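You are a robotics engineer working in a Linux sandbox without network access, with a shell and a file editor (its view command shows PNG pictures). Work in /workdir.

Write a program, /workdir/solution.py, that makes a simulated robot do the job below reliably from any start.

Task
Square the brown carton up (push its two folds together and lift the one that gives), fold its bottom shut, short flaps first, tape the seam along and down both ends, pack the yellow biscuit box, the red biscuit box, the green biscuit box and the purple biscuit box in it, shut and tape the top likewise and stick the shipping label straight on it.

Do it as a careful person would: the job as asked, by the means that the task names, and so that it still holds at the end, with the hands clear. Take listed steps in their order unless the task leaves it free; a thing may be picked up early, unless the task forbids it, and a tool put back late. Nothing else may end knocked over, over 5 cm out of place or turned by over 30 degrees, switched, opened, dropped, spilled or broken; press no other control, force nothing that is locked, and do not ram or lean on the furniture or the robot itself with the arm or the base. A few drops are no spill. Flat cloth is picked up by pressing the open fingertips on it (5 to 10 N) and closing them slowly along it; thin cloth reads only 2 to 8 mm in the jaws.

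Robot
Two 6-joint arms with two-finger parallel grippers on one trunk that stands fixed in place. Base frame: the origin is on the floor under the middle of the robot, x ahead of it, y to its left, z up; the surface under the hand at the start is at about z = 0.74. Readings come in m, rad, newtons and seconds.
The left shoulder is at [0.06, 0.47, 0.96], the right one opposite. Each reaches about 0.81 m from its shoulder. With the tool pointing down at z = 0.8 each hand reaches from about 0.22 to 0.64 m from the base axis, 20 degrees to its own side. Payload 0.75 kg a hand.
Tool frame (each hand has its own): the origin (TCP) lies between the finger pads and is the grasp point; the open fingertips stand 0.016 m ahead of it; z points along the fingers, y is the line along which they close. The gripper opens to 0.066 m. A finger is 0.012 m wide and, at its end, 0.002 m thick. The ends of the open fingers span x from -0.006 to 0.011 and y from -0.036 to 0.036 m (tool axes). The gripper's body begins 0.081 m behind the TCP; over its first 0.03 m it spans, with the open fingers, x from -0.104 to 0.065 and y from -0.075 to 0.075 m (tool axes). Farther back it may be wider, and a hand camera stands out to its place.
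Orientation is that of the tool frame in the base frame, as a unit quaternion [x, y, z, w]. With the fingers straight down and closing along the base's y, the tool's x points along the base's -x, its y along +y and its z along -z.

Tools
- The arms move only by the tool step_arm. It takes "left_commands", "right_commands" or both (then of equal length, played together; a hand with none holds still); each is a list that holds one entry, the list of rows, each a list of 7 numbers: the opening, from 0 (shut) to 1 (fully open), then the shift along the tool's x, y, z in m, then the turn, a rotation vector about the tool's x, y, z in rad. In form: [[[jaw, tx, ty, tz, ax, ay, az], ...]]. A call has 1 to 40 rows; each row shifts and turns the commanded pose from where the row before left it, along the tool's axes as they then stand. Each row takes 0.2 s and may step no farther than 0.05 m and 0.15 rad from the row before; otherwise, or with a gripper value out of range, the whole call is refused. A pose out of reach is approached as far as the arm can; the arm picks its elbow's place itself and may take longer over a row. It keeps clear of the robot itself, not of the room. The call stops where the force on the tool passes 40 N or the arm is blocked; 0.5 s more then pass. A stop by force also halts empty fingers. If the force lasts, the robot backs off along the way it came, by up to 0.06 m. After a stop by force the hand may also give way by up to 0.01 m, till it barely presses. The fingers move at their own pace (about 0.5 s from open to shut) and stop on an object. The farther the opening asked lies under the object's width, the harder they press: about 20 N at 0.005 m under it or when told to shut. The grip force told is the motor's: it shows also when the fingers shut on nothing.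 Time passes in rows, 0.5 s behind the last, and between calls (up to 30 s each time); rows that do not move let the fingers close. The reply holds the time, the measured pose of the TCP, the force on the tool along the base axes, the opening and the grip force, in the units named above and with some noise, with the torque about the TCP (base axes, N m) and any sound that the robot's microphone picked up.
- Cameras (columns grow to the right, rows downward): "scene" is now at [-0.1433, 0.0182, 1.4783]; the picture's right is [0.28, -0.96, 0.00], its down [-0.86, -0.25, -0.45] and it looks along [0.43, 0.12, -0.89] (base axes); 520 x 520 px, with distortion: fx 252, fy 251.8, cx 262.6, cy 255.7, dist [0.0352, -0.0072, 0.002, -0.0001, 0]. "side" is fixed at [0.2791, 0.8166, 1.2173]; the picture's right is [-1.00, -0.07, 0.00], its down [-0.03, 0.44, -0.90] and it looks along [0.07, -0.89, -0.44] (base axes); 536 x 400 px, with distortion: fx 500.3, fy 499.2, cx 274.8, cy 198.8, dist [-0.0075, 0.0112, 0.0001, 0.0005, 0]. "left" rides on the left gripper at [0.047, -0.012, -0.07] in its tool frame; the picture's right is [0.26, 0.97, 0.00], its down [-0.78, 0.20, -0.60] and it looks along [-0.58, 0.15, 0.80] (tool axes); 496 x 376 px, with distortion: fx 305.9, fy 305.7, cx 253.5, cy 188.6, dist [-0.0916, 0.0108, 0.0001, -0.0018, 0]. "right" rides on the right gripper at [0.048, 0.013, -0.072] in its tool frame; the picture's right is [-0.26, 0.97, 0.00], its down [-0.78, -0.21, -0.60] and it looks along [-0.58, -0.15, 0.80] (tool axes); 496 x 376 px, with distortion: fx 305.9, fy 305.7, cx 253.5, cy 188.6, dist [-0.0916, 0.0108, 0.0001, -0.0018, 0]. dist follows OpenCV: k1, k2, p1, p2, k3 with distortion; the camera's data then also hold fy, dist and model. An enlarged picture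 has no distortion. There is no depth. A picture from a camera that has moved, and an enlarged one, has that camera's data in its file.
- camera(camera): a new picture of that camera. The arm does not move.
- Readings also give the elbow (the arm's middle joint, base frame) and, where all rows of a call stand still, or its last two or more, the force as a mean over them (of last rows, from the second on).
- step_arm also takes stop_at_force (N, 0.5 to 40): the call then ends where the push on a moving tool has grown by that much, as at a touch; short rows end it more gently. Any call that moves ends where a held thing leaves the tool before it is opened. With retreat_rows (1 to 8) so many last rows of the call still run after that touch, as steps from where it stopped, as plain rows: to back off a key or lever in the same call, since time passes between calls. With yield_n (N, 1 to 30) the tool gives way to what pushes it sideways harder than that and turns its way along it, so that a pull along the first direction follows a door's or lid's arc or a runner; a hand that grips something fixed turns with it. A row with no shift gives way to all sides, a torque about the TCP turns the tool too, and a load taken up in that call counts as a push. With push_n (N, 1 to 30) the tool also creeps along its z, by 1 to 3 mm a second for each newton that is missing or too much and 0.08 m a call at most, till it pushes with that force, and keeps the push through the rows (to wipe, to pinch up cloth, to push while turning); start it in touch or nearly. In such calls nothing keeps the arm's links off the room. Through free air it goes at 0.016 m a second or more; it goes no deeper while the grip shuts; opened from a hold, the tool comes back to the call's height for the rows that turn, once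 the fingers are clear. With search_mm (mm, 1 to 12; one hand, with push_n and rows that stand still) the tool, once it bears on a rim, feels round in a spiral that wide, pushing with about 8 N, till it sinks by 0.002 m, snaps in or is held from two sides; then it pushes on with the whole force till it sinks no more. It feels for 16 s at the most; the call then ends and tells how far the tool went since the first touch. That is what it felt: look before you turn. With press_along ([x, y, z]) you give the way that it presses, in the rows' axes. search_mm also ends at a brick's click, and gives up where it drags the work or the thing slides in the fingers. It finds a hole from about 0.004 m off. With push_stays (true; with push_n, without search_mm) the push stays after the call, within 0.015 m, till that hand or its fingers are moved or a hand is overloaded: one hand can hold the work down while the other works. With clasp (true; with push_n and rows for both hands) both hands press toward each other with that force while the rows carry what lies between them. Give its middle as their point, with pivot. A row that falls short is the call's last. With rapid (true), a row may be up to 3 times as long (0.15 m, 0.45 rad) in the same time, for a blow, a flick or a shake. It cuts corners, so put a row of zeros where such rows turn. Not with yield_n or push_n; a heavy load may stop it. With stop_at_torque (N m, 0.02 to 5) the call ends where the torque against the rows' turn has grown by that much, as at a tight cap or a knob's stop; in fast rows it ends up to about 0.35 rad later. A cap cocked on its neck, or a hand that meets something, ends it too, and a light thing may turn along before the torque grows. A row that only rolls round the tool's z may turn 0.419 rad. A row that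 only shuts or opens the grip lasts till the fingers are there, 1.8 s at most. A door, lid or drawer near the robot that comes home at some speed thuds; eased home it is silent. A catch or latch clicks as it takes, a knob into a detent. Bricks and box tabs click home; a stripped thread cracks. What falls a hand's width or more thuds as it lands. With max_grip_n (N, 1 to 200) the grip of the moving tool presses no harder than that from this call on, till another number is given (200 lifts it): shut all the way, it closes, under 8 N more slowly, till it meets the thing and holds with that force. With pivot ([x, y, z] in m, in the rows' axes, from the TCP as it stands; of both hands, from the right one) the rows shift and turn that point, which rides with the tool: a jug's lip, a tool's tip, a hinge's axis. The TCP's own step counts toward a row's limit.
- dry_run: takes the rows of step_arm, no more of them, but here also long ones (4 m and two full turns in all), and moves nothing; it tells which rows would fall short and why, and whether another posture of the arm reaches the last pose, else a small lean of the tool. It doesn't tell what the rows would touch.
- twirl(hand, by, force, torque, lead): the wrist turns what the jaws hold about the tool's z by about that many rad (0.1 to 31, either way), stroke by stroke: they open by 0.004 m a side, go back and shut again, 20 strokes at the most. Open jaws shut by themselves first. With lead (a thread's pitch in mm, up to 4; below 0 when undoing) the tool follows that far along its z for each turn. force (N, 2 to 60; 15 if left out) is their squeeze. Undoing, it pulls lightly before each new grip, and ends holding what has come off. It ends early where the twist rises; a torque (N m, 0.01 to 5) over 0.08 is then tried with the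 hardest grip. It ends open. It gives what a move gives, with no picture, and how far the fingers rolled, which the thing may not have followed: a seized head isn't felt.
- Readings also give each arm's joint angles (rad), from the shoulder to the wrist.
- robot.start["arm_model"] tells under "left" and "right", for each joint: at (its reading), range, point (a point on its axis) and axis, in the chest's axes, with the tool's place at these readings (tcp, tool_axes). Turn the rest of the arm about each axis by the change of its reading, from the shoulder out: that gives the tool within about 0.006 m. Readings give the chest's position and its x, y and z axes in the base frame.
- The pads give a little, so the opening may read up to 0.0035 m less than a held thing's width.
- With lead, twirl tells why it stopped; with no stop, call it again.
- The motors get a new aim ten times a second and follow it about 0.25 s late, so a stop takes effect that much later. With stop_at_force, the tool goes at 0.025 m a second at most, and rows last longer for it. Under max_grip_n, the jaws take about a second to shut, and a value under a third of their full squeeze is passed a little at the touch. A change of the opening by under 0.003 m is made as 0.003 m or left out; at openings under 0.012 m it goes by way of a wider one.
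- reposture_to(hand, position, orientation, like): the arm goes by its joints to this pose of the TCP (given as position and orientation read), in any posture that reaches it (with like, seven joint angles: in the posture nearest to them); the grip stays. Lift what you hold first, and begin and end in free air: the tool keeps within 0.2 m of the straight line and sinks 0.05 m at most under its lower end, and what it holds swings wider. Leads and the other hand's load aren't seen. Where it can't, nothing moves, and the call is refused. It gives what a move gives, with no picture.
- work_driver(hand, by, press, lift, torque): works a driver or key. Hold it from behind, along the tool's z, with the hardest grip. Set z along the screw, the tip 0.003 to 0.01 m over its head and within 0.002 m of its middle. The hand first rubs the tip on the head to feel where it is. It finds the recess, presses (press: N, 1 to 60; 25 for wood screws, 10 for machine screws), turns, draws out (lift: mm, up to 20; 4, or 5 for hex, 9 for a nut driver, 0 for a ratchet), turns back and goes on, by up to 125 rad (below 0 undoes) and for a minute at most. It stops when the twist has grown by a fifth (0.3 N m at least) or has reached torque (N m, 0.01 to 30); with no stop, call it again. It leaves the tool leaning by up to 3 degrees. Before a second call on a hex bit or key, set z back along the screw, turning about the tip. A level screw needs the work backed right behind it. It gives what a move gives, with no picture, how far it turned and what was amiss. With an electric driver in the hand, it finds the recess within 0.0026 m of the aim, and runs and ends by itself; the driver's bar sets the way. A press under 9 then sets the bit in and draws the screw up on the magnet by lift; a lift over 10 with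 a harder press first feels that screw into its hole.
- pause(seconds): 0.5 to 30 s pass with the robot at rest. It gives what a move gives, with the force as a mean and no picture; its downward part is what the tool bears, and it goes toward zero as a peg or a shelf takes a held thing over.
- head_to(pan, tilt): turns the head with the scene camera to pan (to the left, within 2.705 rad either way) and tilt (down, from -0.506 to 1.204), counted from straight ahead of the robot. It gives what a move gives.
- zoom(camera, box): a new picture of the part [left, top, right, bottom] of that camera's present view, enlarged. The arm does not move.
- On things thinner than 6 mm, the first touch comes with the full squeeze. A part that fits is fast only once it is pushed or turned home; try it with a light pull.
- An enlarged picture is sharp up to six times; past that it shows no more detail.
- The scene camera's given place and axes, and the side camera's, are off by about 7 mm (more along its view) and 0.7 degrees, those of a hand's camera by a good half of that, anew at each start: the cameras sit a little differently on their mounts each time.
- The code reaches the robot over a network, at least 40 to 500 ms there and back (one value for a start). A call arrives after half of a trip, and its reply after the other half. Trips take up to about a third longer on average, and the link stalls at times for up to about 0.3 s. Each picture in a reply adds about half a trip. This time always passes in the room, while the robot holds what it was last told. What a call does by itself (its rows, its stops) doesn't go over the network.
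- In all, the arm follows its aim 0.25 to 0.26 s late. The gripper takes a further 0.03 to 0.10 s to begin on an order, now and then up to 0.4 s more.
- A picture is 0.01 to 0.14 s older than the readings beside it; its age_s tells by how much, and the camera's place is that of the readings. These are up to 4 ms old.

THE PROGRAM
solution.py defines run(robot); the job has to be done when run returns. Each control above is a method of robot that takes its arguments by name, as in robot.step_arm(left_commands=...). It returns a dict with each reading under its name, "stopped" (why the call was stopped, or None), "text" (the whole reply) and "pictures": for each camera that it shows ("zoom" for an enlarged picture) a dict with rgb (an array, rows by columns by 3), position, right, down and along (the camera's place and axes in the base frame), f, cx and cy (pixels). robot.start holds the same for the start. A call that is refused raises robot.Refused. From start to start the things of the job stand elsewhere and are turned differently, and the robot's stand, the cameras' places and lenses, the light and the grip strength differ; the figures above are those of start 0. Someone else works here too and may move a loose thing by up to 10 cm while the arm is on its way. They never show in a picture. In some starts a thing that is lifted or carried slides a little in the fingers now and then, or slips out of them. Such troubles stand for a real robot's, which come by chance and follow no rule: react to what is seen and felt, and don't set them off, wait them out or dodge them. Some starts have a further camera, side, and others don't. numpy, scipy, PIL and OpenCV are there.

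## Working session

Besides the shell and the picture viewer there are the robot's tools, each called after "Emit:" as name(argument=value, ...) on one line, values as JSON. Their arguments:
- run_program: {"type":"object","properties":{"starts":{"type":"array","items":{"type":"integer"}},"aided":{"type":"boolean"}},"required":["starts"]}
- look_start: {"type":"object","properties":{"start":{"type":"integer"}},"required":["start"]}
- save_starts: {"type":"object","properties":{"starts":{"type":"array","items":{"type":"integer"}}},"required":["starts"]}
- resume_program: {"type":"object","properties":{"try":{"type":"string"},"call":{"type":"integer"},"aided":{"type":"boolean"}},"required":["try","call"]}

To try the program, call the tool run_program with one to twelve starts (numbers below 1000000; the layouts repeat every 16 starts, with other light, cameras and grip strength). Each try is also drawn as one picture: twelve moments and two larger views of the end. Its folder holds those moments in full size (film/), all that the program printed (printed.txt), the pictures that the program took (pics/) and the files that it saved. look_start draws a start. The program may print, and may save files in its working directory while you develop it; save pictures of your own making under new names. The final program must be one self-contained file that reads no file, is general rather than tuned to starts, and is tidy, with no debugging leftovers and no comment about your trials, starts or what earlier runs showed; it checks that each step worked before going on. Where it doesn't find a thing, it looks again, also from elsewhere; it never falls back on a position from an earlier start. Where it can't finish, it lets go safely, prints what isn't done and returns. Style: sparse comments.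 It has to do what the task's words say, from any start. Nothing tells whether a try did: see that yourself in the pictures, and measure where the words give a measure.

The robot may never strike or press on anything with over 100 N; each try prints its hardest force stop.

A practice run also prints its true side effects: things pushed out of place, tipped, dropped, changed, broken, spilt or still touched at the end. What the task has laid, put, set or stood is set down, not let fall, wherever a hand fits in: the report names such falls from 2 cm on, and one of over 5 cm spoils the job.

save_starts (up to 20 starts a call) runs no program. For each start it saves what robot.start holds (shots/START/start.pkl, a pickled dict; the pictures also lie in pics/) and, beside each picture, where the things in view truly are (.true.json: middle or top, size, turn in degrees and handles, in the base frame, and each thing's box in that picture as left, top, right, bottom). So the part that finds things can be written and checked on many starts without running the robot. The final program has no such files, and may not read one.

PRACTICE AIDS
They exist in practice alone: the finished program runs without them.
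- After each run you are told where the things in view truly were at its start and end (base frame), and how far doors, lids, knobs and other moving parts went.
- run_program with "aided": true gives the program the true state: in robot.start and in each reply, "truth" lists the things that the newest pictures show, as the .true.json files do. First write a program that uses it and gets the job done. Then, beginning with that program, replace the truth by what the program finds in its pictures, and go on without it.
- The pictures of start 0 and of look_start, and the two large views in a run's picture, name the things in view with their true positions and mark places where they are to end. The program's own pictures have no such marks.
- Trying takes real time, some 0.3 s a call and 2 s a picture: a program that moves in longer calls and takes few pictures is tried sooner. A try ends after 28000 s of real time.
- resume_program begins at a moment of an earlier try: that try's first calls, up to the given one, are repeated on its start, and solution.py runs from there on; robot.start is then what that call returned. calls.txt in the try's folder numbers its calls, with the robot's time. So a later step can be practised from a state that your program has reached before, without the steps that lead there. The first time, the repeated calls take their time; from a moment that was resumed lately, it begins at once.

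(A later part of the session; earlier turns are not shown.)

```bash
cd /workdir && ./F && sed -n 1,330p src/job.py
```

```text
2035 lines 


NOSE = np.array([0.243, 0, -0.029])
GRIP, SWING = 0.015, 41
UPSIDE_DOWN, RIGHT_WAY_UP = TABLE + WALL + FLAP, TABLE + WALL + 0.0015
GUN_WEIGHT = 3.6 * Z
# The end walls' angle, the tilt that keeps the left one off the hand, and the squeeze that the creases need.
SQUARING = ((6, 0, 8), (7.5, 0, 20), (13, 0, 19), (20, 0, 13), (30, 0, 12), (45, 0, 11), (60, 0, 9),
            (75, 3, 8), (90, 8, 7), (105, 15, 6.5), (120, 25, 6), (137, 36, 6.5))
# Ways to take a box: tilt, side tilt, yaw, offset along it and which end is which.
PACKING = ranked(lambda tilt, side, yaw, offset, end: abs(tilt - 18) + 1.2 * abs(side) + 1.2 * abs(yaw) - 600 * offset,
                 (18, 10, 25), (0, -8, 8, -15, 15), (0, -10, 10), (0.018, 0.011), (0, 180))
FETCHING = ranked(lambda tilt, side, yaw, offset, end: 0.3 * abs(tilt - 15) + 1.2 * abs(side) + 1.2 * abs(yaw) + 300 * abs(offset),
                  (15, 0, 25, 35), (0, -10, 10, -20, 20), (0, -12, 12), (0, -0.02, 0.02), (0, 180))


def leaning(outward, forward=0.0):
    """Fingers down and closing along y, the wrist leant to the left and toward the robot."""
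    return turn(Y, -forward) @ turn(X, -outward) @ DOWN


def inward(s, pitch):
    """Fingers pointing in from the left (s = 1) or right end, closing across, the camera block on top."""
    return aim([0, -s * cos(pitch), -sin(pitch)], -s * X)


def upright(R):
    return R if R[2, 0] < 0 else R @ turn(Z, 180)


HANGING = frame(aim([cos(SWING), 0, sin(SWING)], Y), [GRIP, 0, 0]) @ frame(None, [-0.004, 0, -0.012])


def gun_at(C, y, z, lean, x=0.0):
    """The gun travelling toward the carton's right end with its roller's middle at (x, y, z)."""
    G = np.column_stack([[0, -sin(lean), -cos(lean)], [0, cos(lean), -sin(lean)], X])
    return C @ frame(G, np.array([x, y, z]) - G @ ROLLER)


def body(C, flaps=0.0):
    """The standing carton as a block, with this much of its flaps above C."""
    return part(C, [0, 0, (TABLE - C[2, 3] + flaps) / 2], [2 * WIDE + 0.006, 2 * LONG + 0.006, C[2, 3] - TABLE + flaps])


def squeeze(T, force):
    """Both hands' push toward each other along the y of T."""
    return {hand: -s * force * T[:3, 1] for hand, s in SIGNS}


def pincer(pitch, yaw, depth):
    """Fingertips at the origin, closing up and down."""
    R = turn(Z, yaw) @ aim([cos(pitch), 0, -sin(pitch)], Z)
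    return tip_at(depth * unit(R[:, 2] * [1, 1, 0]), R)


def dabber(L, x, z):
    return L @ tip_at([x, 0, z], upright(aim([-cos(60), 0, -sin(60)], Y)))


def hold(grip):
    """A box in the tool's frame once it has lined up with the pads."""
    B = inv(grip)
    return frame(aim(B[:3, 2] * [1, 0, 1], np.sign(B[1, 1]) * Y), B[:3, 3] * [1, 0, 1])


def descent(T):
    return [shifted(T, 0.07 * Z - 0.02 * T[:3, 2]), shifted(T, 0.025 * Z), T]


def has_room(hand, T, others):
    return (max(map(slack, postures(hand, T)), default=-1) > 0.04 and gap(hand_points(T, 1), others) > 0.004
            and gap(at(T, BODY), others) > 0.012 and best_posture(hand, descent(T))[0] > 0.04)


def grips(box, others, ways):
    """The hands that can take a box, each with its pose in the box's frame, best first."""
    hands = sorted(HANDS, key=lambda h: np.linalg.norm(box.T[:3, 3] - SHOULDER[h]))
    for tilt, side, yaw, offset, end in ways:
        depth = 0.0135 + 0.0002 * abs(side)
        grip = frame(turn(Z, end)) @ tip_at([offset, 0, box.half[2] - depth], turn(Z, yaw) @ turn(X, side) @ leaning(0, tilt))
        yield from ((hand, grip) for hand in hands if has_room(hand, box.T @ grip, others))


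class Moves:
    """The hands' movements; with a rehearsal for a rig, they are only thought through."""

    def __init__(self, rig, sight):
        self.rig, self.sight, self.grip = rig, sight, HANGING

    def trial(self, floor):
        trial = copy.copy(self)
        trial.rig = Rehearsal(self.rig, floor)
        trial.sight = Foresight(trial.rig, self.sight)
        return trial

    def choose(self, step, choices):
        """The choice with which a step leaves most room and has fewest boxes in its way; early ones are preferred."""
        best, merit, handicap = None, self.rig.floor, 0.0
        for choice in choices:
            handicap += 0.004 * (merit > 0.2)
            if merit + handicap >= 1:
                break
            trial = self.trial(merit + handicap)
            try:
                step(trial, *choice)
            except Failed:
                continue
            value = trial.rig.rating - handicap - 0.1 * len(trial.rig.in_the_way)
            if value > merit:
                best, merit = choice, value
        self.note(f"rated {step.__name__} {merit:.2f}", best)
        if best is None:
            raise Failed("the hands have no room for it")
        return best

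    def perform(self, step, choices):
        return step(self, *self.choose(step, choices))

    def both(self, pose, *steps, **options):
        """Play pose(s, *step) with the left hand (s = 1) and the right."""
        return self.rig.move(*[[pose(s, *np.atleast_1d(step)) for step in steps] for _, s in SIGNS], **options)

    def enter_both(self, pose, *steps):
        for hand, s in SIGNS:
            self.rig.enter(hand, [pose(s, *np.atleast_1d(step)) for step in steps])

    def jaws(self, width, rest=1):
        self.rig.move(jaw={h: width for h in HANDS}, rest=rest)

    def pinch_both(self):
        self.jaws(0, rest=2)
        self.note("pinched")
        for hand in HANDS:
            self.rig.check_grip(hand, "flap", 0.001, 0.005)

    def note(self, *what):
        pass

    def lift_off(self, hand):
        self.rig.go(hand, push=np.zeros(3))
        self.rig.go(hand, shifted(self.rig.goal(hand), 0.04 * Z), speed=0.1)

    def drag(self, F, goal, x, bulge):
        """Press two fingertips on the flat carton and slide it to goal."""
        def carton(share):
            return shifted(blend(F, goal, share), bulge * sin(180 * share) * Y)

        def finger(s, share, up=0.0):
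            T = carton(share)
            return tip_at(at(T, [x, 0.11 * s - WIDE, 0.009 + up]), T[:3, :3] @ leaning(6 * s, 6))

        for share in (1, 0.7, 0.4):
            self.rig.fits(part(carton(share), [0, -WIDE, 0.005], [0.227, 0.325, 0.01]))
        self.jaws(0, rest=0)
        self.enter_both(finger, (0, 0.07), 0, 0.5, 1, (1, 0.07))
        self.sight.confirm("carton")
        self.both(finger, (0, 0.015), rest=1)
        self.rig.settle(*HANDS, within=0.002)
        self.both(finger, 0, speed=0.04, push=dict.fromkeys(HANDS, -7 * Z), rest=1)
        self.both(finger, 0.25, 0.5, 0.75, 1, speed=0.05, spin=0.25, rest=2)
        self.both(finger, (1, 0.015), speed=0.05, push=dict.fromkeys(HANDS, 0 * Z))
        self.both(finger, (1, 0.07))

    def square(self, F, start, travel, x, forward):
        """Push the two folds together, lift the right one and take the end walls well past upright; it moves right by travel."""
        rig, table = self.rig, {1: 0.0, -1: 0.0}

        def fold(s, angle, tilt=0.0, back=0.0, up=0.0):
            y, z = s * back - LONG - travel * (cos(start) - cos(min(angle, 90))), table[s] + up + 0.003
            if s > 0:
                R = leaning(max(34, angle - tilt - 45), forward)
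                return F @ tip_at([x, y + 2 * LONG * cos(tilt), z + 2 * LONG * sin(tilt) - 0.0015], R, -0.0015)
            return F @ tip_at([0, y - 2 * WIDE * cos(angle - tilt), z + 2 * WIDE * sin(angle - tilt)], leaning(-max(14, tilt + 8)), -0.033)

        def tips():
            return np.array([at(inv(F) @ rig.pose(hand), [0, side, TIP]) for hand, side in zip(HANDS, (-0.0015, -0.033))])

        def press(angle, tilt, force):
            along = F[:3, :3] @ turn(X, tilt) @ unit([0, LONG + WIDE * cos(angle), -WIDE * sin(angle)])
            self.both(fold, (angle, tilt), speed=0.05, push={hand: -s * force * along - Z * (tilt > 0) for hand, s in SIGNS})
            if angle in (30, 75, 105, 137, 90): self.note(f"{angle}")
            return np.linalg.norm(np.subtract(*tips()))

        rig.move(jaw={"left": 0, "right": 1})
        self.enter_both(fold, (start, 0, 0.012, 0.1), (start, 0, 0.012))
        self.sight.confirm("carton")
        self.both(fold, (start, 0, 0.012, 0.015), rest=1)
        rig.settle(*HANDS, within=0.002)
        if start < 10:
            rig.move(fold(1, 0, 0, 0.012, -0.0055), fold(-1, 0, 0, 0.012, -0.007), speed=0.04, rest=1)
            table = dict(zip(table, tips()[:, 2]))
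        self.both(fold, (start, 0, 0.01), speed=0.03, rest=1)
        rig.settle(*HANDS, within=0.0007)
        diagonal = press(start, 0, 5)
        for stage in SQUARING:
            if stage[0] > start + 1 and press(*stage) > diagonal - 0.005 and start < 10 and stage[0] >= 30:
                press(start, 0, 5)
                raise Failed("the carton did not open")
        rig.pause(6)
        for stage in ((120, 21, 4), (105, 11, 2), (90, 3, 0)):
            press(*stage)
        rig.fits(part(F, [0, -travel * cos(start), 0.07], [0.227, 0.21, 0.14]))
        self.both(fold, (90, 3, 0.015, 0.002), speed=0.04, push=squeeze(F, 0))
        self.both(fold, (90, 3, 0.04, 0.05), speed=0.1)
        rig.park()
        return F @ frame(None, [0, -travel * cos(start), 0])

    def stand(self, K, C, pitch=41):
        """Take the lying carton by the short flaps at its near end and stand it with that end up."""
        rig = self.rig
        end = C @ frame(np.column_stack([Y, X, -Z]), [0, 0, -WALL / 2])
        R = aim([0, -cos(pitch), sin(pitch)], X)
        R = R if R[1, 0] < 0 else R @ turn(Z, 180)

        def carton(share, up):
            T = blend(K, end, share)
            if up:
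                T[2, 3] = TABLE + up + (end[2, 3] - TABLE) * sin(90 * share) + 0.07 * cos(90 * share) + 0.02 * sin(180 * share)
            return T

        def pinch(s, share, back=0.0, up=0.0):
            return carton(share, up) @ tip_at(np.array([s * (LONG + 0.0015), 0.011, -0.092]) - back * R[:, 2], R)

        way = [(v, 0, 0.012) for v in np.linspace(0, 1, 12)] + [(1,)]
        self.jaws(0.7, rest=0)
        self.enter_both(pinch, (0, 0.06, 0.07), (0, 0.05), (0,), *way)
        self.sight.confirm("carton")
        self.both(pinch, (0, 0.05), rest=1)
        rig.settle(*HANDS, within=0.002)
        self.both(pinch, (0,), speed=0.06, rest=1)
        self.pinch_both()
        for share in np.linspace(0, 1, 6):
            rig.fits(part(carton(share, 0.012), [0, 0, (end[2, 3] - TABLE - 0.1135) / 2], [0.206, 0.14, end[2, 3] - TABLE + 0.1135]))
        self.both(pinch, *way[:-1], speed=0.1)
        self.both(pinch, (1,), speed=0.04, rest=1)

    def let_go_stood(self, C, *hands):
        self.rig.move(jaw={h: 0.6 for h in hands}, push={h: np.zeros(3) for h in hands}, rest=2)
        self.rig.move(**{h: [C @ tip_at([0.005, s * LONG, up], leaning(0, tilt)) for up, tilt in ((0.07, -35), (0.11, -10))]
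                         for h, s in SIGNS if h in hands}, speed=0.12)

    def flare(self, C):
        """While the left hand holds the carton down, bend its far flap outward to make room for packing."""
        rig = self.rig

        def pinch(angle, back=0.0):
            R = upright(inward(-1, 45))
            return C @ frame(turn(Y, angle), [WIDE, 0, 0]) @ tip_at(np.array([0.0015, -0.035, 0.05]) - back * R[:, 2], R)

        bend = [pinch(a) for a in np.linspace(0, 75, 7)]
        rig.go("right", jaw=0.5)
        rig.enter("right", [pinch(0, 0.05)] + bend + [pinch(40, 0.05)])
        rig.settle("right", within=0.002)
        rig.move(right=bend[0], speed=0.06, push={"left": -10 * Z}, rest=1)
        rig.go("right", jaw=0, rest=2)
        rig.check_grip("right", "flap", 0.001, 0.005)
        rig.fits(part(C, [0.03, 0, 0.03], [0.2, 0.206, 0.07]))
        rig.go("right", bend, spin=0.4, rest=1)
        self.note("bent")
        rig.pause(15)
        rig.go("right", [pinch(55), pinch(40)], spin=0.4, rest=1)
        rig.go("right", jaw=0.4, rest=1)
        rig.go("right", pinch(40, 0.05), speed=0.1)

    def short_flaps(self, C):
        """Fold both short flaps far in and hold them until their creases have set."""
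        def finger(s, angle, r=0.046, up=0.0):
            p = [0.013, s * (LONG + 0.0015 - r * sin(angle)), r * cos(angle) - 0.0035 + up]
            return C @ tip_at(p, leaning(s * np.interp(angle, (30, 80, 100, 140), (12.5, 17, 17, 12.5)), 8))

        self.jaws(0, rest=0)
        self.enter_both(finger, (-30, 0.06, 0.06), (-30, 0.06), (90,), (146,))
        self.sight.confirm("carton")
        self.both(finger, (-30, 0.06), rest=1)
        self.rig.settle(*HANDS, within=0.002)
        self.both(finger, (0, 0.054), 30, 55, 80, 100, 120, 140, 150, speed=0.08, rest=1)
        self.note("short over")
        self.rig.pause(30)
        self.rig.pause(20)
        self.both(finger, 120, 100, 80, 55, (55, 0.05, 0.07), speed=0.1)

    def long_flaps(self, C, flare, middle, goal, far=86, rest=45):
        """Pinch the long flaps at opposite ends, slide the carton to middle, bend them to far and slide it on to goal."""
        def carton(share):
            return blend(C, middle, share) if share <= 1 else blend(middle, goal, share - 1)

        def pinch(s, angle, share=1.0, back=0.0, up=0.0):
            R = upright(inward(s, 31.5))
            angle = max(angle, -flare if s < 0 else 0)
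            T = shifted(carton(share), up * Z) @ frame(turn(Y, s * angle), [-s * WIDE, 0, 0])
            return T @ tip_at(np.array([-s * 0.0015, s * 0.08, 0.045]) - back * R[:, 2], R)

        start = -flare
        slide = [(0, v, 0, 0.004) for v in np.linspace(0, 1, 5)] + [0]
        bend = list(np.linspace(0, far, 9))
        ease = list(np.linspace(far, rest, 4))
        onward = [(rest, v, 0, 0.003) for v in np.linspace(1, 2, 5)] * (middle is not goal) + [(rest, 2)]
        self.jaws(0.6, rest=0)
        self.enter_both(pinch, (start, 0, 0.06, 0.04), (start, 0, 0.05), (start, 0), (start / 2, 0), *slide, *bend, *ease, *onward, (rest, 2, 0.05))
        self.sight.confirm("carton")
        self.both(pinch, (start, 0, 0.05), rest=1)
        self.rig.settle(*HANDS, within=0.002)
        self.both(pinch, (start, 0), speed=0.08, rest=1)
        self.pinch_both()
        self.both(pinch, (start / 2, 0), (0, 0), spin=0.4)
        for share in (0.5, 1, 1.5, 2):
            self.rig.fits(body(carton(share), 0.05))
        self.both(pinch, *slide, speed=0.08, spin=0.3, rest=1)
        self.note("slid")
        self.both(pinch, *bend, spin=0.4, rest=1)
        self.note("bent")
        self.rig.pause(25)
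        self.both(pinch, *ease, spin=0.4, rest=1)
        self.both(pinch, *onward, speed=0.08, spin=0.3, rest=1)
        self.jaws(0.4)
        self.both(pinch, (rest, 2, 0.05), (rest, 2, 0.06, 0.05), speed=0.1)

    def press_shut(self, C, pitch=35, yaw=0):
        """Press both long flaps flat with the left hand's open fingers."""
        rig = self.rig
        path = [C @ tip_at([0, 0.04, z], upright(turn(Z, yaw) @ inward(1, pitch))) for z in (0.085, 0.06, 0.012, 0.005)]
        rig.move(jaw={"left": 1.0})
        rig.enter("left", path)
        self.sight.confirm("carton")
        rig.place(left=path[1], within=0.002)
        rig.go("left", path[2], speed=0.05, push=-7 * Z)
        rig.move(jaw={"left": 0.65}, rest=1)
        rig.go("left", path[3], push=-18 * Z, rest=1)
        self.note("pressed")
```

```bash
cd /workdir && cat src/plan.py
```

```text
def apart(A, B):
    """The distance between two places of the carton, a degree counting as two millimetres."""
    return np.linalg.norm((A - B)[:2, 3]) + 0.002 * abs(wrap(yaw_of(A) - yaw_of(B)))


class Job(Moves):
    """The steps of the job; each looks first, so it can be begun again after a mishap."""

    def __init__(self, rig, sight):
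        super().__init__(rig, sight)
        self.C, self.flaps, self.packed, self.needed = None, OPEN, set(), []

    def prepare(self):
        """Find the things, and use them to measure the true geometry of both arms."""
        rig, sight = self.rig, self.sight
        rig.room["unknown"] = Block(flat(0.45, 0, TABLE + 0.04, 0), [0.55, 1.4, 0.08])
        self.jaws(1.0, rest=0)
        self.rig.park()
        sight.align_head()
        self.survey()
        del rig.room["unknown"]
        before, middle, shots = dict(sight.seen), at(self.C, [0.09, -0.05, 0.01]), {}
        for hand, s in SIGNS:
            shots[hand] = [sight.shoot(hand, q) for q in sight.lookouts(hand, middle + 0.04 * s * Y)]
            self.rig.park(hand)
        self.survey()
        things = [b for name, parts in sight.seen.items() for a, b in zip(before[name], parts) if apart(a.T, b.T) < 0.01]
        for hand, arm in rig.arms.items():
            sight.align_hand(hand, shots[hand], things, middle)
            arm.goal = pose_for(hand, arm.q)

    def survey(self):
        self.G = self.sight.gun()
        self.sight.label()
        for name in BISCUITS:
            self.sight.biscuit(name)
        self.C, _ = self.sight.unsquared(self.C)
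        self.sight.surroundings()

    def look(self, C=None, flaps=None):
        self.C, self.flaps = self.sight.standing(self.C if C is None else C, self.flaps if flaps is None else flaps)
        return self.C

    def watch(self):
        """Look for the boxes again that are no longer where they were."""
        for name in BISCUITS:
            try:
                self.sight.confirm(name, 0.012)
            except (Failed, KeyError):
                with suppress(Failed):
                    self.sight.biscuit(name)

    def recover(self):
        """After a mishap: stop pushing, put down what is still held and take the hands away."""
        rig = self.rig
        with suppress(Failed):
            rig.move(push=dict.fromkeys(HANDS, 0 * Z), rest=2)
        for hand in HANDS:
            if rig.opening(hand) < 0.012 or rig.arms[hand].jaw > 0:
                rig.load[hand] = []
        for hand in sorted(HANDS, key=lambda h: bool(rig.load[h])):
            with suppress(Failed):
                if not rig.load[hand]:
                    rig.go(hand, jaw=max(0.4, rig.arms[hand].jaw), rest=2)
                    rig.go(hand, shifted(rig.goal(hand), 0.02 * Z - 0.05 * rig.goal(hand)[:3, 2]), speed=0.08)
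                else:
                    rig.go(hand, shifted(rig.goal(hand), 0.05 * Z), speed=0.08)
            with suppress(Failed):
                if rig.load[hand] and rig.load[hand][0].colour:
                    self.put_down(hand, self.taken_at)
                elif rig.load[hand]:
                    self.put_gun_back()
                rig.park(hand)

    def around(self, *but):
        return [block for name, block in self.rig.room.items() if name not in but]

    def make_room(self, *work):
        """Think the work through, and set aside the boxes that stand in its way."""
        for _ in BISCUITS:
            trial = self.trial(self.rig.floor)
            for step in work:
                step(trial)
            self.needed = self.needed + trial.rig.swept
            if not trial.rig.in_the_way:
                return
            for name in sorted(trial.rig.in_the_way):
                self.set_aside(name, trial.rig.room["carton"])

    def set_aside(self, name, carton):
        """Move a box to the nearest free place from which it can be packed into carton."""
        box, others, needed = self.sight.biscuit(name), self.around(name), np.vstack(self.needed)
        ways, fixed = list(islice(grips(box, others, FETCHING), 6)), self.around(*BISCUITS)
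        places = ranked(lambda x, y, yaw: np.hypot(x - box.T[0, 3], y - box.T[1, 3]) + 0.001 * abs(yaw),
                        steps(0.24, 0.6, 0.01), steps(-0.3, 0.36, 0.01), (0, -30, 30, -60, 60, 90))
        for x, y, yaw in places:
            there = Block(flat(x, y, box.T[2, 3], yaw), 2 * box.half, name)
            if gap(there.points(), others, False) > 0.01 and there.gap(needed) > 0.012 and any(grips(there, fixed + [carton], PACKING[:24])):
                for (hand, grip), end in product(ways, (0, 180)):
                    T = there.T @ frame(turn(Z, end)) @ inv(hold(grip))
                    if has_room(hand, T, others):
                        self.note("aside", name, hand, x, y, yaw)
                        self.pick(name, hand, grip)
                        self.put_down(hand, T)
                        self.sight.last[name][:3] = x, y, yaw
                        self.rig.park(hand)
                        self.sight.biscuit(name)
                        return
        raise Failed(f"there is no free place for the {name} box")

    def square_up(self):
        def open_up(job, F):
            job.rig.fits(part(F, [0, -WIDE * cos(angle), 0.005], [0.227, 0.191 + 0.134 * cos(angle), 0.01]))
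            usual = np.clip(F[1, 3] + 0.1, 0.02, 0.12)
            ways = ranked(lambda travel, hand: abs(travel - usual) + abs(hand[0]) + 0.002 * hand[1],
                          (0.03, 0.06, 0.09, 0.12), ((0, 0), (-0.025, 0), (-0.025, 15), (-0.025, 28)))
            job.C = job.perform(Job.square, [(F, angle, travel, *hand) for travel, hand in ways])

        def bring(job, goal):
            job.perform(Job.drag, [(F, goal, x, bulge) for bulge in (0, 0.015, 0.03, -0.015) for x in (0, 0.03, 0.06, 0.09) if at(F, [x, -WIDE, 0])[0] > 0.26])
            job.rig.park()

        def rehearse(job, goal):
            open_up(job, goal)
            if apart(goal, F) > 0.01:
                bring(job, goal)
            job.bottom_up()

        F, angle = self.sight.unsquared(self.C)
        if angle < 10:
            goals = [flat(x, F[1, 3] + dy, TABLE, yaw) for x, dy, yaw in product((0.335, 0.32, 0.35, 0.308), steps(-0.06, 0.09, 0.01), (0, -6))]
            goals.sort(key=lambda T: apart(T, F) + 2 * abs(T[0, 3] - 0.335) + 0.004 * abs(yaw_of(T)))
            goal, = self.choose(rehearse, [(T,) for T in [F] * bool(abs(yaw_of(F)) < 9 and 0.3 < F[0, 3] < 0.36) + goals])
            for _ in range(3):
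                if apart(goal, F) > 0.01:
                    bring(self, goal)
                    F, angle = self.sight.unsquared(goal)
        self.C = F
        if angle < 74:
            open_up(self, F)
            self.C, angle = self.sight.unsquared(self.C, 85)
        if angle < 74:
            raise Failed("the carton did not stay open")

    def stand_up(self, bottom, places, then):
        """Stand the lying carton at the first place that leaves room for what follows."""
        def stand(job, C, pitch):
            job.stand(lying_frame(F, angle), C, pitch)
            then(job, C)

        F, angle = self.sight.lying(self.C, 85, bottom)
        self.perform(stand, [(C, pitch) for C in places for pitch in (41, 35)])

    def bottom_up(self):
        def let_go(job, C):
            job.let_go_stood(C, *HANDS)
            job.rig.park()
            job.look(C, OPEN)

        self.stand_up(OPEN, [flat(x, y, UPSIDE_DOWN, 0) for x, y in ranked(lambda x, y: abs(x - 0.305) + abs(y + 0.025), (0.29, 0.305, 0.32), steps(-0.085, 0.02, 0.015))], let_go)

    def fold(self):
        """Fold the upper flaps, short ones first, and leave the carton where it can be taped."""
        def fold_long(job, D):
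            middles = [D] + [flat(x, y, C[2, 3], yaw) for x, y, yaw in ranked(
                lambda x, y, yaw: abs(y - D[1, 3]) - 0.002 * yaw, (0.35,), steps(-0.1, 0.1, 0.025), (20, 5))]
            job.perform(Job.long_flaps, [(C, max(0, -job.flaps[0]), middle, D) for middle in middles])
            job.rig.park()
            job.look(D, (45, 85, 45, 85))

        def rehearse(job, D):
            job.C = D
            job.tape()
            fold_long(job, D)

        for _ in range(3):
            if min(self.flaps[1::2]) > 76:
                break
            self.short_flaps(self.look())
            self.rig.park()
            self.look(flaps=(self.flaps[0], 85, self.flaps[2], 85))
        else:
            raise Failed("the short flaps spring back")
        C = self.C
        usual = 0.37 if C[2, 3] < UPSIDE_DOWN else 0.32
        places = ranked(lambda x, y, yaw: abs(x - usual) + abs(y + 0.03) + 0.002 * abs(yaw - 30),
                        usual + steps(-0.012, 0.024, 0.012), steps(-0.075, 0.015, 0.015), (30, 24, 36))
        fold_long(self, *self.choose(rehearse, [(flat(x, y, C[2, 3], yaw),) for x, y, yaw in places[:30]]))
        if min(self.flaps[::2]) < 28:
            raise Failed("the long flaps did not fold")

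    def tape(self):
        def press_and_tack(job, pitch, yaw):
            job.press_shut(C, pitch, yaw)
            job.look(flaps=SHUT)
            job.take_gun(G)
            job.tack(job.C)

        def pin_and_strip(job, pitch, yaw):
            job.hold_aside(job.C, pitch, yaw)
            for _ in range(3):
                if job.strip(job.look()):
                    break

        left_at = self.sight.seen.get("gun")
        C, G = self.look(), self.sight.gun()
        if left_at and apart(left_at[0].T, G) > 0.03:
            self.G = G
        self.perform(press_and_tack, ranked(lambda pitch, yaw: abs(pitch - 32) + 0.5 * abs(yaw), (35, 28, 42, 23), (0, 8, -8, 15, -15, 25, -25)))
        self.perform(pin_and_strip, [(pitch, yaw) for pitch in (36, 30, 42) for yaw in (70, 55, 85)])
        self.put_gun_back()
        self.lift_off("left")
        self.rig.park()
        self.look()
        if min(self.flaps[::2]) < 80:
            raise Failed("the tape does not hold the flaps")
        for place in self.sight.untaped(self.C):
            raise Failed(f"the {place} is not taped")

    def put_gun_back(self):
        middle = at(self.G, [0.093, 0, 0])
        self.perform(Job.return_gun, [(motion(middle, -0.015, 0, 0, 0, 0, yaw) @ self.G,) for yaw in (0, -5, -10, 5, -15)])

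    def tip_over(self):
        def tip(job, D, pitch):
            job.slide(C, D)
            job.rig.park()
            job.C = job.lay_down(job.look(D), 0.335, pitch)
            job.rig.park()

        def rehearse(job, D, pitch):
            tip(job, D, pitch)
            job.top_up()

        C = self.look()
        places = ranked(lambda x, y, yaw, pitch: abs(x - 0.335) + abs(y + 0.01) + 0.004 * abs(yaw) + 0.01 * pitch,
                        (0.335, 0.32), steps(-0.13, 0.11, 0.02), (0, -8, 8), (6, 10))
        tip(self, *self.choose(rehearse, [(flat(x, y, C[2, 3], yaw), pitch) for x, y, yaw, pitch in places]))
        self.sight.lying(self.C, 90, SHUT)

    def top_up(self):
        def flare(job, C):
            job.let_go_stood(C, "right")
            job.flare(job.look(C, OPEN))
            job.let_go_stood(job.C, "left")
            job.rig.park()
            job.look(flaps=(-40, 0, 0, 0))
            job.rig.in_the_way |= {name for name in BISCUITS if not any(grips(job.rig.room[name], job.around(*BISCUITS), FETCHING))}

        self.stand_up(SHUT, [flat(x, y, RIGHT_WAY_UP, 0) for x, y in ranked(lambda x, y: abs(x - 0.275) + abs(y + 0.015), (0.275, 0.29), steps(-0.06, 0.03, 0.015))], flare)

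    def pack(self):
        def awkwardness(way):
            return np.abs(np.abs(way[2][:3, 2]) - [sin(18), 0, cos(18)]).sum()

        self.needed = [np.zeros((1, 3))]
        for _ in range(3 * len(BISCUITS)):
            C = self.look()
            self.packed = self.packed | self.sight.contents(C)
            if len(self.packed) == len(BISCUITS):
                return
            boxes = {name: self.sight.biscuit(name) for name in BISCUITS if name not in self.packed}
            ways = [(name, *way) for name, box in boxes.items() for way in islice(grips(box, self.around(name), PACKING), 1)]
            if not ways:
                self.set_aside(max(boxes, key=lambda name: any(grips(boxes[name], self.around(name), FETCHING))), self.rig.room["carton"])
                continue
            name, hand, grip = min(ways, key=awkwardness)
            self.note("packing", name, hand, np.round(grip[:3, 2], 2))
            self.pick(name, hand, grip)
            self.perform(Job.put_in, [(hand, C, *SLOTS[len(self.packed)], lean) for lean in (18, 22, 14)])
            self.rig.park(hand)
        raise Failed("the boxes do not stay in the carton")

    def stick_label(self):
        def stick(job, goal, pitch, yaw):
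            job.peel(L, pitch, yaw)
            job.lay_label(goal, pitch, yaw)
            return goal

        C, L = self.look(), self.sight.label()
        ways = ranked(lambda x, pitch, yaw: 100 * x + abs(pitch - 30) + abs(yaw), (-0.033, 0.033), (30, 24, 36, 42), steps(-60, 30, 15))
        goal = self.perform(stick, [(C @ flat(x, 0, 0.003, -90), pitch, yaw) for x, pitch, yaw in ways])
        self.rig.park()
        if abs(wrap(yaw_of(self.sight.loose_label(goal, (0.008, 0.008, 8))) - yaw_of(self.look()) + 90)) > 8:
            print("Not done: the label is stuck on crookedly.")


SLOTS = (((0.053,), 0.0065), ((-0.016, 0.02, 0.007), 0.0065), ((-0.054,), 0.0065), ((0.003,), 0.038))
WORK = {"finding the things": Job.prepare, "squaring the carton": Job.square_up, "standing it bottom up": Job.bottom_up, "folding the bottom": Job.fold,
        "taping the bottom": Job.tape, "tipping it over": Job.tip_over, "standing it top up": Job.top_up, "packing the boxes": Job.pack,
        "folding the top": Job.fold, "taping the top": Job.tape, "sticking the label on": Job.stick_label}


def run(robot):
    rig = Rig(robot)
    carry_out(Job(rig, Sight(rig)), 0)


def carry_out(job, first):
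    names, work = list(WORK), list(WORK.values())
    packing = work.index(Job.pack)
    for n in range(first, len(work)):
        for attempt in range(4):
            job.note("step", n, attempt)
            try:
                if 0 < n < packing:
                    job.watch()
                    job.make_room(*work[n:packing if n == 1 else n + 1])
                work[n](job)
                break
            except (Failed, job.rig.robot.Refused) as trouble:
                why = str(trouble)
                job.note("trouble", trouble)
                job.recover()
        else:
            print(f"Stopped because {why}. Not done: {', '.join(names[n:])}.")
            return
    print("Done.")
```

```bash
cd /workdir && sed -n 331,604p src/job.py
```

```text
    def gun_way(self, G, steps=((0, 8), (10, 7), (20, 5), (30, 4), (40, 2), (50, 1))):
        """From the grip on the lying gun up an arc about its nose; steps pair its rise with the hand's lean."""
        grip = np.array([GRIP, 0, 0])
        return [G @ frame(leaning(0, lean), NOSE + turn(Y, rise) @ (grip - NOSE) - leaning(0, lean) @ PINCH) for rise, lean in steps]

    def take_gun(self, G):
        """Lift the gun so that it hangs from the fingers, and swing it to their near side."""
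        rig = self.rig
        way = self.gun_way(G)
        rig.move(jaw={"right": 0.7})
        rig.enter("right", [shifted(way[0], 0.12 * Z)] + way)
        self.sight.confirm("gun")
        for name in GUN_PIECES:
            rig.room.pop(name, None)
        rig.place(right=shifted(way[0], 0.04 * Z), within=0.002)
        rig.place(right=way[0], speed=0.08)
        rig.go("right", way[0], jaw=0, rest=2)
        rig.check_grip("right", "tape gun", 0.017, 0.026)
        rig.load["right"] = gun_blocks(inv(way[0]) @ G)[:1]
        del self.sight.seen["gun"]
        rig.go("right", way, speed=0.08, push=GUN_WEIGHT / 2)
        high = [way[-1][0, 3] - 0.06, way[-1][1, 3], 1.06]
        rig.go("right", [frame(G[:3, :3] @ DOWN, high)], speed=0.08, push=GUN_WEIGHT, rest=2)
        self.note("hanging")
        self.grip, over = HANGING, SWING + 32
        for _ in range(3):
            rig.go("right", [frame(turn(Z, 25) @ leaning(0, a), [0.34, -0.43, 1.13]) for a in (25, over, SWING)], speed=0.1, spin=0.4, rest=2)
            self.grip = self.grip_on_gun()
            short = SWING - degrees(atan2(self.grip[0, 0], self.grip[0, 2]))
            if short < 2:
                break
            over = min(over + 0.8 * short + 1, 88)
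        self.note("swung")

    def return_gun(self, G):
        """Lean the gun forward, stand it on its nose and lay it down."""
        rig = self.rig
        way = self.gun_way(G, ((55, SWING + 32), (50, SWING + 20), (45, 45), (40, 25), (30, 12), (20, 8), (10, 8), (0, 8)))
        high = shifted(way[0], 0.11 * Z)
        rig.go("right", [frame(G[:3, :3] @ leaning(0, SWING), high[:3, 3]), high], speed=0.1, spin=0.4, rest=2)
        self.note("swung back")
        rig.go("right", way[0], speed=0.08, rest=1)
        self.note("nose")
        rig.go("right", way[:4], speed=0.08, spin=0.4, push=GUN_WEIGHT / 2, rest=1)
        self.note("half")
        rig.go("right", way[4:], speed=0.08, push=np.zeros(3), rest=1)
        self.note("laid")
        rig.move(jaw={"right": 0.8}, rest=1)
        rig.load["right"] = []
        rig.room.update(zip(GUN_PIECES, gun_blocks(G)))
        self.sight.seen["gun"] = gun_parts(G)
        rig.go("right", shifted(rig.goal("right"), 0.13 * Z))

    def hold_aside(self, C, pitch=36, yaw=55, roll=0):
        """Pin the carton down by its near edge, clear of the seam."""
        rig = self.rig
        path = [C @ tip_at([-0.042, 0.02, z], upright(turn(Z, yaw) @ inward(1, pitch)) @ turn(Z, roll)) for z in (0.04, 0.008, 0.003)]
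        self.lift_off("left")
        rig.move(jaw={"left": 0})
        rig.enter("left", path)
        rig.settle("left", within=0.002)
        rig.go("left", path[1], speed=0.05)
        rig.go("left", path[2], push=-22 * Z, rest=1)
        self.note("pinned")

    def grip_on_gun(self):
        self.rig.check_grip("right", "tape gun", 0.017, 0.03)
        H = self.sight.held_gun(self.grip)
        self.rig.load["right"] = gun_blocks(inv(H))
        return H

    def roll(self, C, H, *steps, **options):
        self.rig.go("right", [gun_at(C, *step) @ H for step in steps], **{"speed": 0.04, "rest": 1, **options})
        self.note(f"{np.round(steps[-1], 3)}")

    def poise(self, C, *steps, **options):
        """Carry the gun through free air, see how it hangs and set its roller right; returns the grip."""
        H = self.grip
        self.rig.go("right", [gun_at(C, *step) @ H for step in steps], **{"speed": 0.1, "spin": 0.5, "rest": 1, **options})
        H = self.grip = self.grip_on_gun()
        self.rig.place(right=gun_at(C, *steps[-1]) @ H, speed=0.06, within=0.002)
        self.note(f"poised {steps[-1]}")
        return H

    def roll_to(self, C, H, y, z, lean, x, height):
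        """Roll along an end wall from where the pressed roller is seen to be until it is at this height."""
        seen = at(inv(C) @ self.rig.pose("right") @ inv(self.sight.held_gun(H)), ROLLER)[2]
        z += height - np.clip(seen, z - 0.022, z + 0.006)
        self.roll(C, H, (y, z, lean, x))
        return z

    def tack(self, C):
        H = self.poise(C, (-0.16, 0.07, -12), (-0.04, 0.045, -10))
        self.roll(C, H, (-0.025, 0.03, -10), (-0.025, 0.016, -8, 0.002))
        self.roll(C, H, (-0.025, 0.012, -8, 0.002), push=-4 * Z)
        self.roll(C, H, (-0.085, 0.012, -8, 0.004))
        self.roll(C, H, (-0.085, 0.03, -10), push=GUN_WEIGHT)
        self.roll(C, H, (-0.15, 0.09, -20), speed=0.08)

    def strip(self, C):
        """Lay one strip up the left end, along the seam and down the right end, and cut it; returns whether it ran unbroken."""
        rig, along, heard = self.rig, C[:3, 1], []
        self.grip = self.grip_on_gun()
        self.poise(C, (0, 0.07, -20), (0.145, 0.05, -20))
        H = self.poise(C, (0.145, 0, -15), (0.135, -0.034, -8, 0.004), speed=0.06)
        self.roll(C, H, *[(y, -0.034, lean, 0.004) for y, lean in ((0.1, -4), (0.08, 0), (0.06, 3))])
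        rig.listen()
        z = self.roll_to(C, H, 0.06, -0.034, 3, 0.005, -0.008)
        heard.append(rig.listen())
        H = self.poise(C, (0.115, z, -6), (0.12, 0.03, -8), (0.1, 0.035, -8), speed=0.05)
        self.roll(C, H, (0.088, 0.028, -6, 0.002), (0.088, 0.012, -4, 0.002), push=-6 * Z)
        self.roll(C, H, (-0.09, 0.012, -10, 0.005))
        self.roll(C, H, (-0.095, 0.028, -15), push=GUN_WEIGHT)
        heard.append(rig.listen())
        self.poise(C, (-0.115, 0.04, -40), (-0.13, 0.035, -60), (-0.135, 0.03, -80))
        H = self.poise(C, (-0.13, -0.006, -80, -0.003), speed=0.06)
        y = -0.115
        for _ in range(4):
            rig.move(right=gun_at(C, y, -0.006, -80, -0.003) @ H, push={"right": GUN_WEIGHT + 6 * along, "left": -22 * Z - 4 * along}, speed=0.04, rest=1)
            self.note(f"bear {y:.3f}")
            ahead = -rig.lag("right") @ along
            if ahead < 0.003:
                break
            y += ahead
        z = self.roll_to(C, H, y, -0.006, -80, -0.005, -0.034)
        heard.append(rig.listen())
        rig.move(right=gun_at(C, y - 0.025, z + 0.002, -80) @ H, push={"right": GUN_WEIGHT, "left": -22 * Z}, speed=0.04)
        self.roll(C, H, (-0.2, 0.03, -55), speed=0.08)
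        self.roll(C, H, (-0.17, 0.09, -25), speed=0.1)
        return all("rip" in sounds and "snap" not in sounds for sounds in heard)

    def slide(self, C, goal):
        """Clasp the end walls between the open fingertips and slide the carton to goal."""
        def clasp(s, share, back=0.0, up=0.0):
            return blend(C, goal, share) @ tip_at([0.018, s * (LONG + 0.002 + back), up - 0.016], upright(inward(s, 9)))

        self.jaws(0.9, rest=0)
        self.enter_both(clasp, (0, 0.03, 0.08), (0, 0.02), 0, 0.5, 1, (1, 0.03, 0.06))
        self.sight.confirm("carton")
        self.both(clasp, (0, 0.02), speed=0.1, rest=1)
        self.rig.settle(*HANDS, within=0.002)
        self.both(clasp, 0, speed=0.04, push=squeeze(C, 10), rest=1)
        for share in (0.5, 1):
            self.rig.fits(body(blend(C, goal, share)))
        self.both(clasp, 0.25, 0.5, 0.75, 1, speed=0.08, spin=0.3, push=squeeze(goal, 10), rest=1)
        self.both(clasp, (1, 0.02), speed=0.05, push=squeeze(goal, 0))
        self.both(clasp, (1, 0.04, 0.03))

    def lay_down(self, C, x, pitch):
        """Clasp the end walls between three fingertips and tip the carton onto its far wall, its middle at x."""
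        def carton(share, up=0.0):
            z = TABLE + up + (WIDE + 0.0035) * sin(90 * share) + (WALL / 2 + FLAP) * cos(90 * share)
            return flat(C[0, 3] + share * (x - C[0, 3]), C[1, 3], z, yaw_of(C)) @ frame(turn(Y, 90 * share))

        def clasp(s, share, back=0.0, up=0.0):
            B = carton(share, up)
            R = C[:3, :3] @ turn(Y, 0 if s > 0 else 90 * share - 45) @ upright(inward(s, pitch))
            return tip_at(at(B, [-0.046 if s > 0 else -0.036, s * (LONG + 0.002 + back), 0.005]), R)

        roll = [(v, 0, 0.008 * min(1, 5 * v, 5 - 5 * v)) for v in np.linspace(0, 1, 11)]
        self.rig.move(jaw={"left": 0, "right": 0.85})
        self.enter_both(clasp, (0, 0.03, 0.06), (0, 0.02), *roll, (1, 0.03, 0.06))
        self.sight.confirm("carton")
        self.both(clasp, (0, 0.02), speed=0.1, rest=1)
        self.rig.settle(*HANDS, within=0.002)
        self.both(clasp, 0, speed=0.04, push=squeeze(C, 11), rest=1)
        self.note("clasped")
        for share in (0.3, 0.6, 1):
            self.rig.fits(part(carton(share), [0, 0, -FLAP / 2], [0.14, 0.206, WALL + FLAP]))
        self.both(clasp, *roll[1:], speed=0.08, spin=0.4, rest=1)
        self.note("rolled")
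        self.both(clasp, (1, 0.02), speed=0.05, push=squeeze(C, 0))
        self.both(clasp, (1, 0.04, 0.08))
        return flat(x, C[1, 3], TABLE, yaw_of(C))

    def pick(self, name, hand, grip):
        rig, box = self.rig, self.rig.room[name]
        way = descent(box.T @ grip)
        self.rig.park(OTHER[hand])
        rig.go(hand, jaw=1.0)
        rig.enter(hand, way)
        self.sight.confirm(name)
        del rig.room[name], self.sight.seen[name]
        rig.place(**{hand: way[1]}, speed=0.1)
        rig.go(hand, way[2], speed=0.06, rest=1)
        rig.go(hand, jaw=0, rest=1)
        self.note(f"gripped {name}")
        rig.check_grip(hand, f"{name} box", 2 * box.half[1] - 0.006, 2 * box.half[1] + 0.004)
        rig.load[hand], self.taken_at = [Block(hold(grip), 2 * box.half, name)], box.T @ inv(hold(grip))
        rig.go(hand, way[::-1], speed=0.1)

    def put_down(self, hand, T):
        """Set the held box down on the table with the hand at T."""
        rig, (box,) = self.rig, self.rig.load[hand]
        way = descent(shifted(T, (TABLE + 0.002 - at(T, box.points())[:, 2].min()) * Z))
        rig.enter(hand, way)
        rig.settle(hand, within=0.002)
        rig.check_grip(hand, f"{box.colour} box", 0.025, 0.055)
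        rig.go(hand, way, speed=0.08, rest=1)
        rig.go(hand, jaw=1.0, rest=1)
        rig.load[hand] = []
        rig.go(hand, way[::-1], speed=0.1)

    def put_in(self, hand, C, ys, floor, lean):
        """Lower the held box at the first of ys, slide it through the others and let go."""
        rig, (box,) = self.rig, self.rig.load[hand]

        def held(y, up=0.0):
            R = C[:3, :3] @ turn(Z, 60 * y) @ turn(X, 400 * y) @ leaning(0, lean)
            P = box.points() @ R.T
            middle = at(C, [0.017, y, 0]) - (R @ box.T[:3, 3] @ C[:3, 0]) * C[:3, 0] - TIP * (R[:, 2] @ C[:3, 1]) * C[:3, 1]
            return frame(R, [*middle[:2], TABLE + floor + 0.003 + up - P[:, 2].min()])

        def shaft(y):
            inner = np.clip(y, -0.03, 0.03)
            return [held(inner, 0.18 - floor), held(inner, 0.06), held(y, 0.02), held(y)]

        way = shaft(ys[0]) + [held(y) for y in ys[1:]]
        rig.enter(hand, way)
        rig.settle(hand, within=0.002)
        rig.check_grip(hand, f"{box.colour} box", 0.025, 0.055)
        rig.go(hand, way, speed=0.08, rest=1)
        self.note("down")
        rig.go(hand, jaw=(2 * box.half[1] + 0.0107) / 0.066, rest=1)
        rig.load[hand] = []
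        rig.go(hand, shaft(ys[-1])[::-1], speed=0.1)

    def peel(self, L, pitch, yaw):
        """Pinch the label's free end and lift it off the feeder."""
        rig = self.rig
        way = [L @ flat(-0.033 - back, 0, up, 0) @ pincer(pitch, yaw, depth) for back, up, depth in
               ((0, 0.005, -0.035), (0, 0.005, 0), (0.01, 0.022, 0), (0.03, 0.07, 0))]
        rig.go("left", jaw=0.45)
        rig.enter("left", way)
        self.sight.confirm("feeder")
        rig.room.pop("label", None)
        rig.settle("left")
        rig.go("left", way[1], speed=0.05, rest=1)
        rig.go("left", jaw=0, rest=2)
        rig.go("left", way[2:], speed=0.035, rest=1)
        self.note("peeled")

    def lay_label(self, goal, pitch, yaw):
        """Lower the label about its far end, pin that down with the right hand and let go."""
        rig = self.rig

        def pinch(rise, up=0.0, depth=0.0):
            return aimed @ flat(0.045 - 0.078 * cos(rise), 0, 0.078 * sin(rise) + up, 0) @ pincer(pitch - 5, yaw, depth)

        aimed = goal
        rig.enter("left", [pinch(32, 0.015), pinch(7), pinch(7, 0.06, -0.09)])
        rig.settle("left")
        hanging = goal @ frame(None, [0.045, 0, 0.015]) @ frame(turn(Y, 32)) @ frame(None, [-0.045, 0, 0])
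        try:
            aimed = hanging @ inv(self.sight.loose_label(hanging, (0.005, 0.005, 5))) @ goal
        except Failed:
            if self.sight.on_feeder():
                raise
        rig.go("right", jaw=0.45)
        rig.enter("right", [dabber(goal, 0.06, 0.06), dabber(goal, 0.028, 0)])
        rig.place(left=pinch(32, 0.015))
        rig.go("left", [pinch(rise) for rise in (32, 25, 18, 12, 7)], speed=0.03, rest=1)
        self.note("laid")
        rig.place(right=dabber(goal, 0.028, 0.015), speed=0.1)
        rig.go("right", dabber(goal, 0.028, 0), speed=0.03, push=-6 * Z, rest=2)
        rig.go("left", pinch(7, 0.003), jaw=0.15, rest=1)
        rig.go("left", pinch(7, 0.006, -0.03), speed=0.03, rest=1)
        rig.go("left", pinch(7, 0.06, -0.09), speed=0.1)
        self.rig.park("left")
        for along in (0.0, -0.03):
            rig.go("right", shifted(rig.goal("right"), 0.012 * Z), speed=0.05, push=np.zeros(3))
            rig.place(right=dabber(goal, along, 0.012), speed=0.06, within=0.002)
            rig.go("right", dabber(goal, along, 0), speed=0.03, push=-6 * Z, rest=2)
        rig.go("right", shifted(rig.goal("right"), 0.05 * Z), speed=0.05, push=np.zeros(3))
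```

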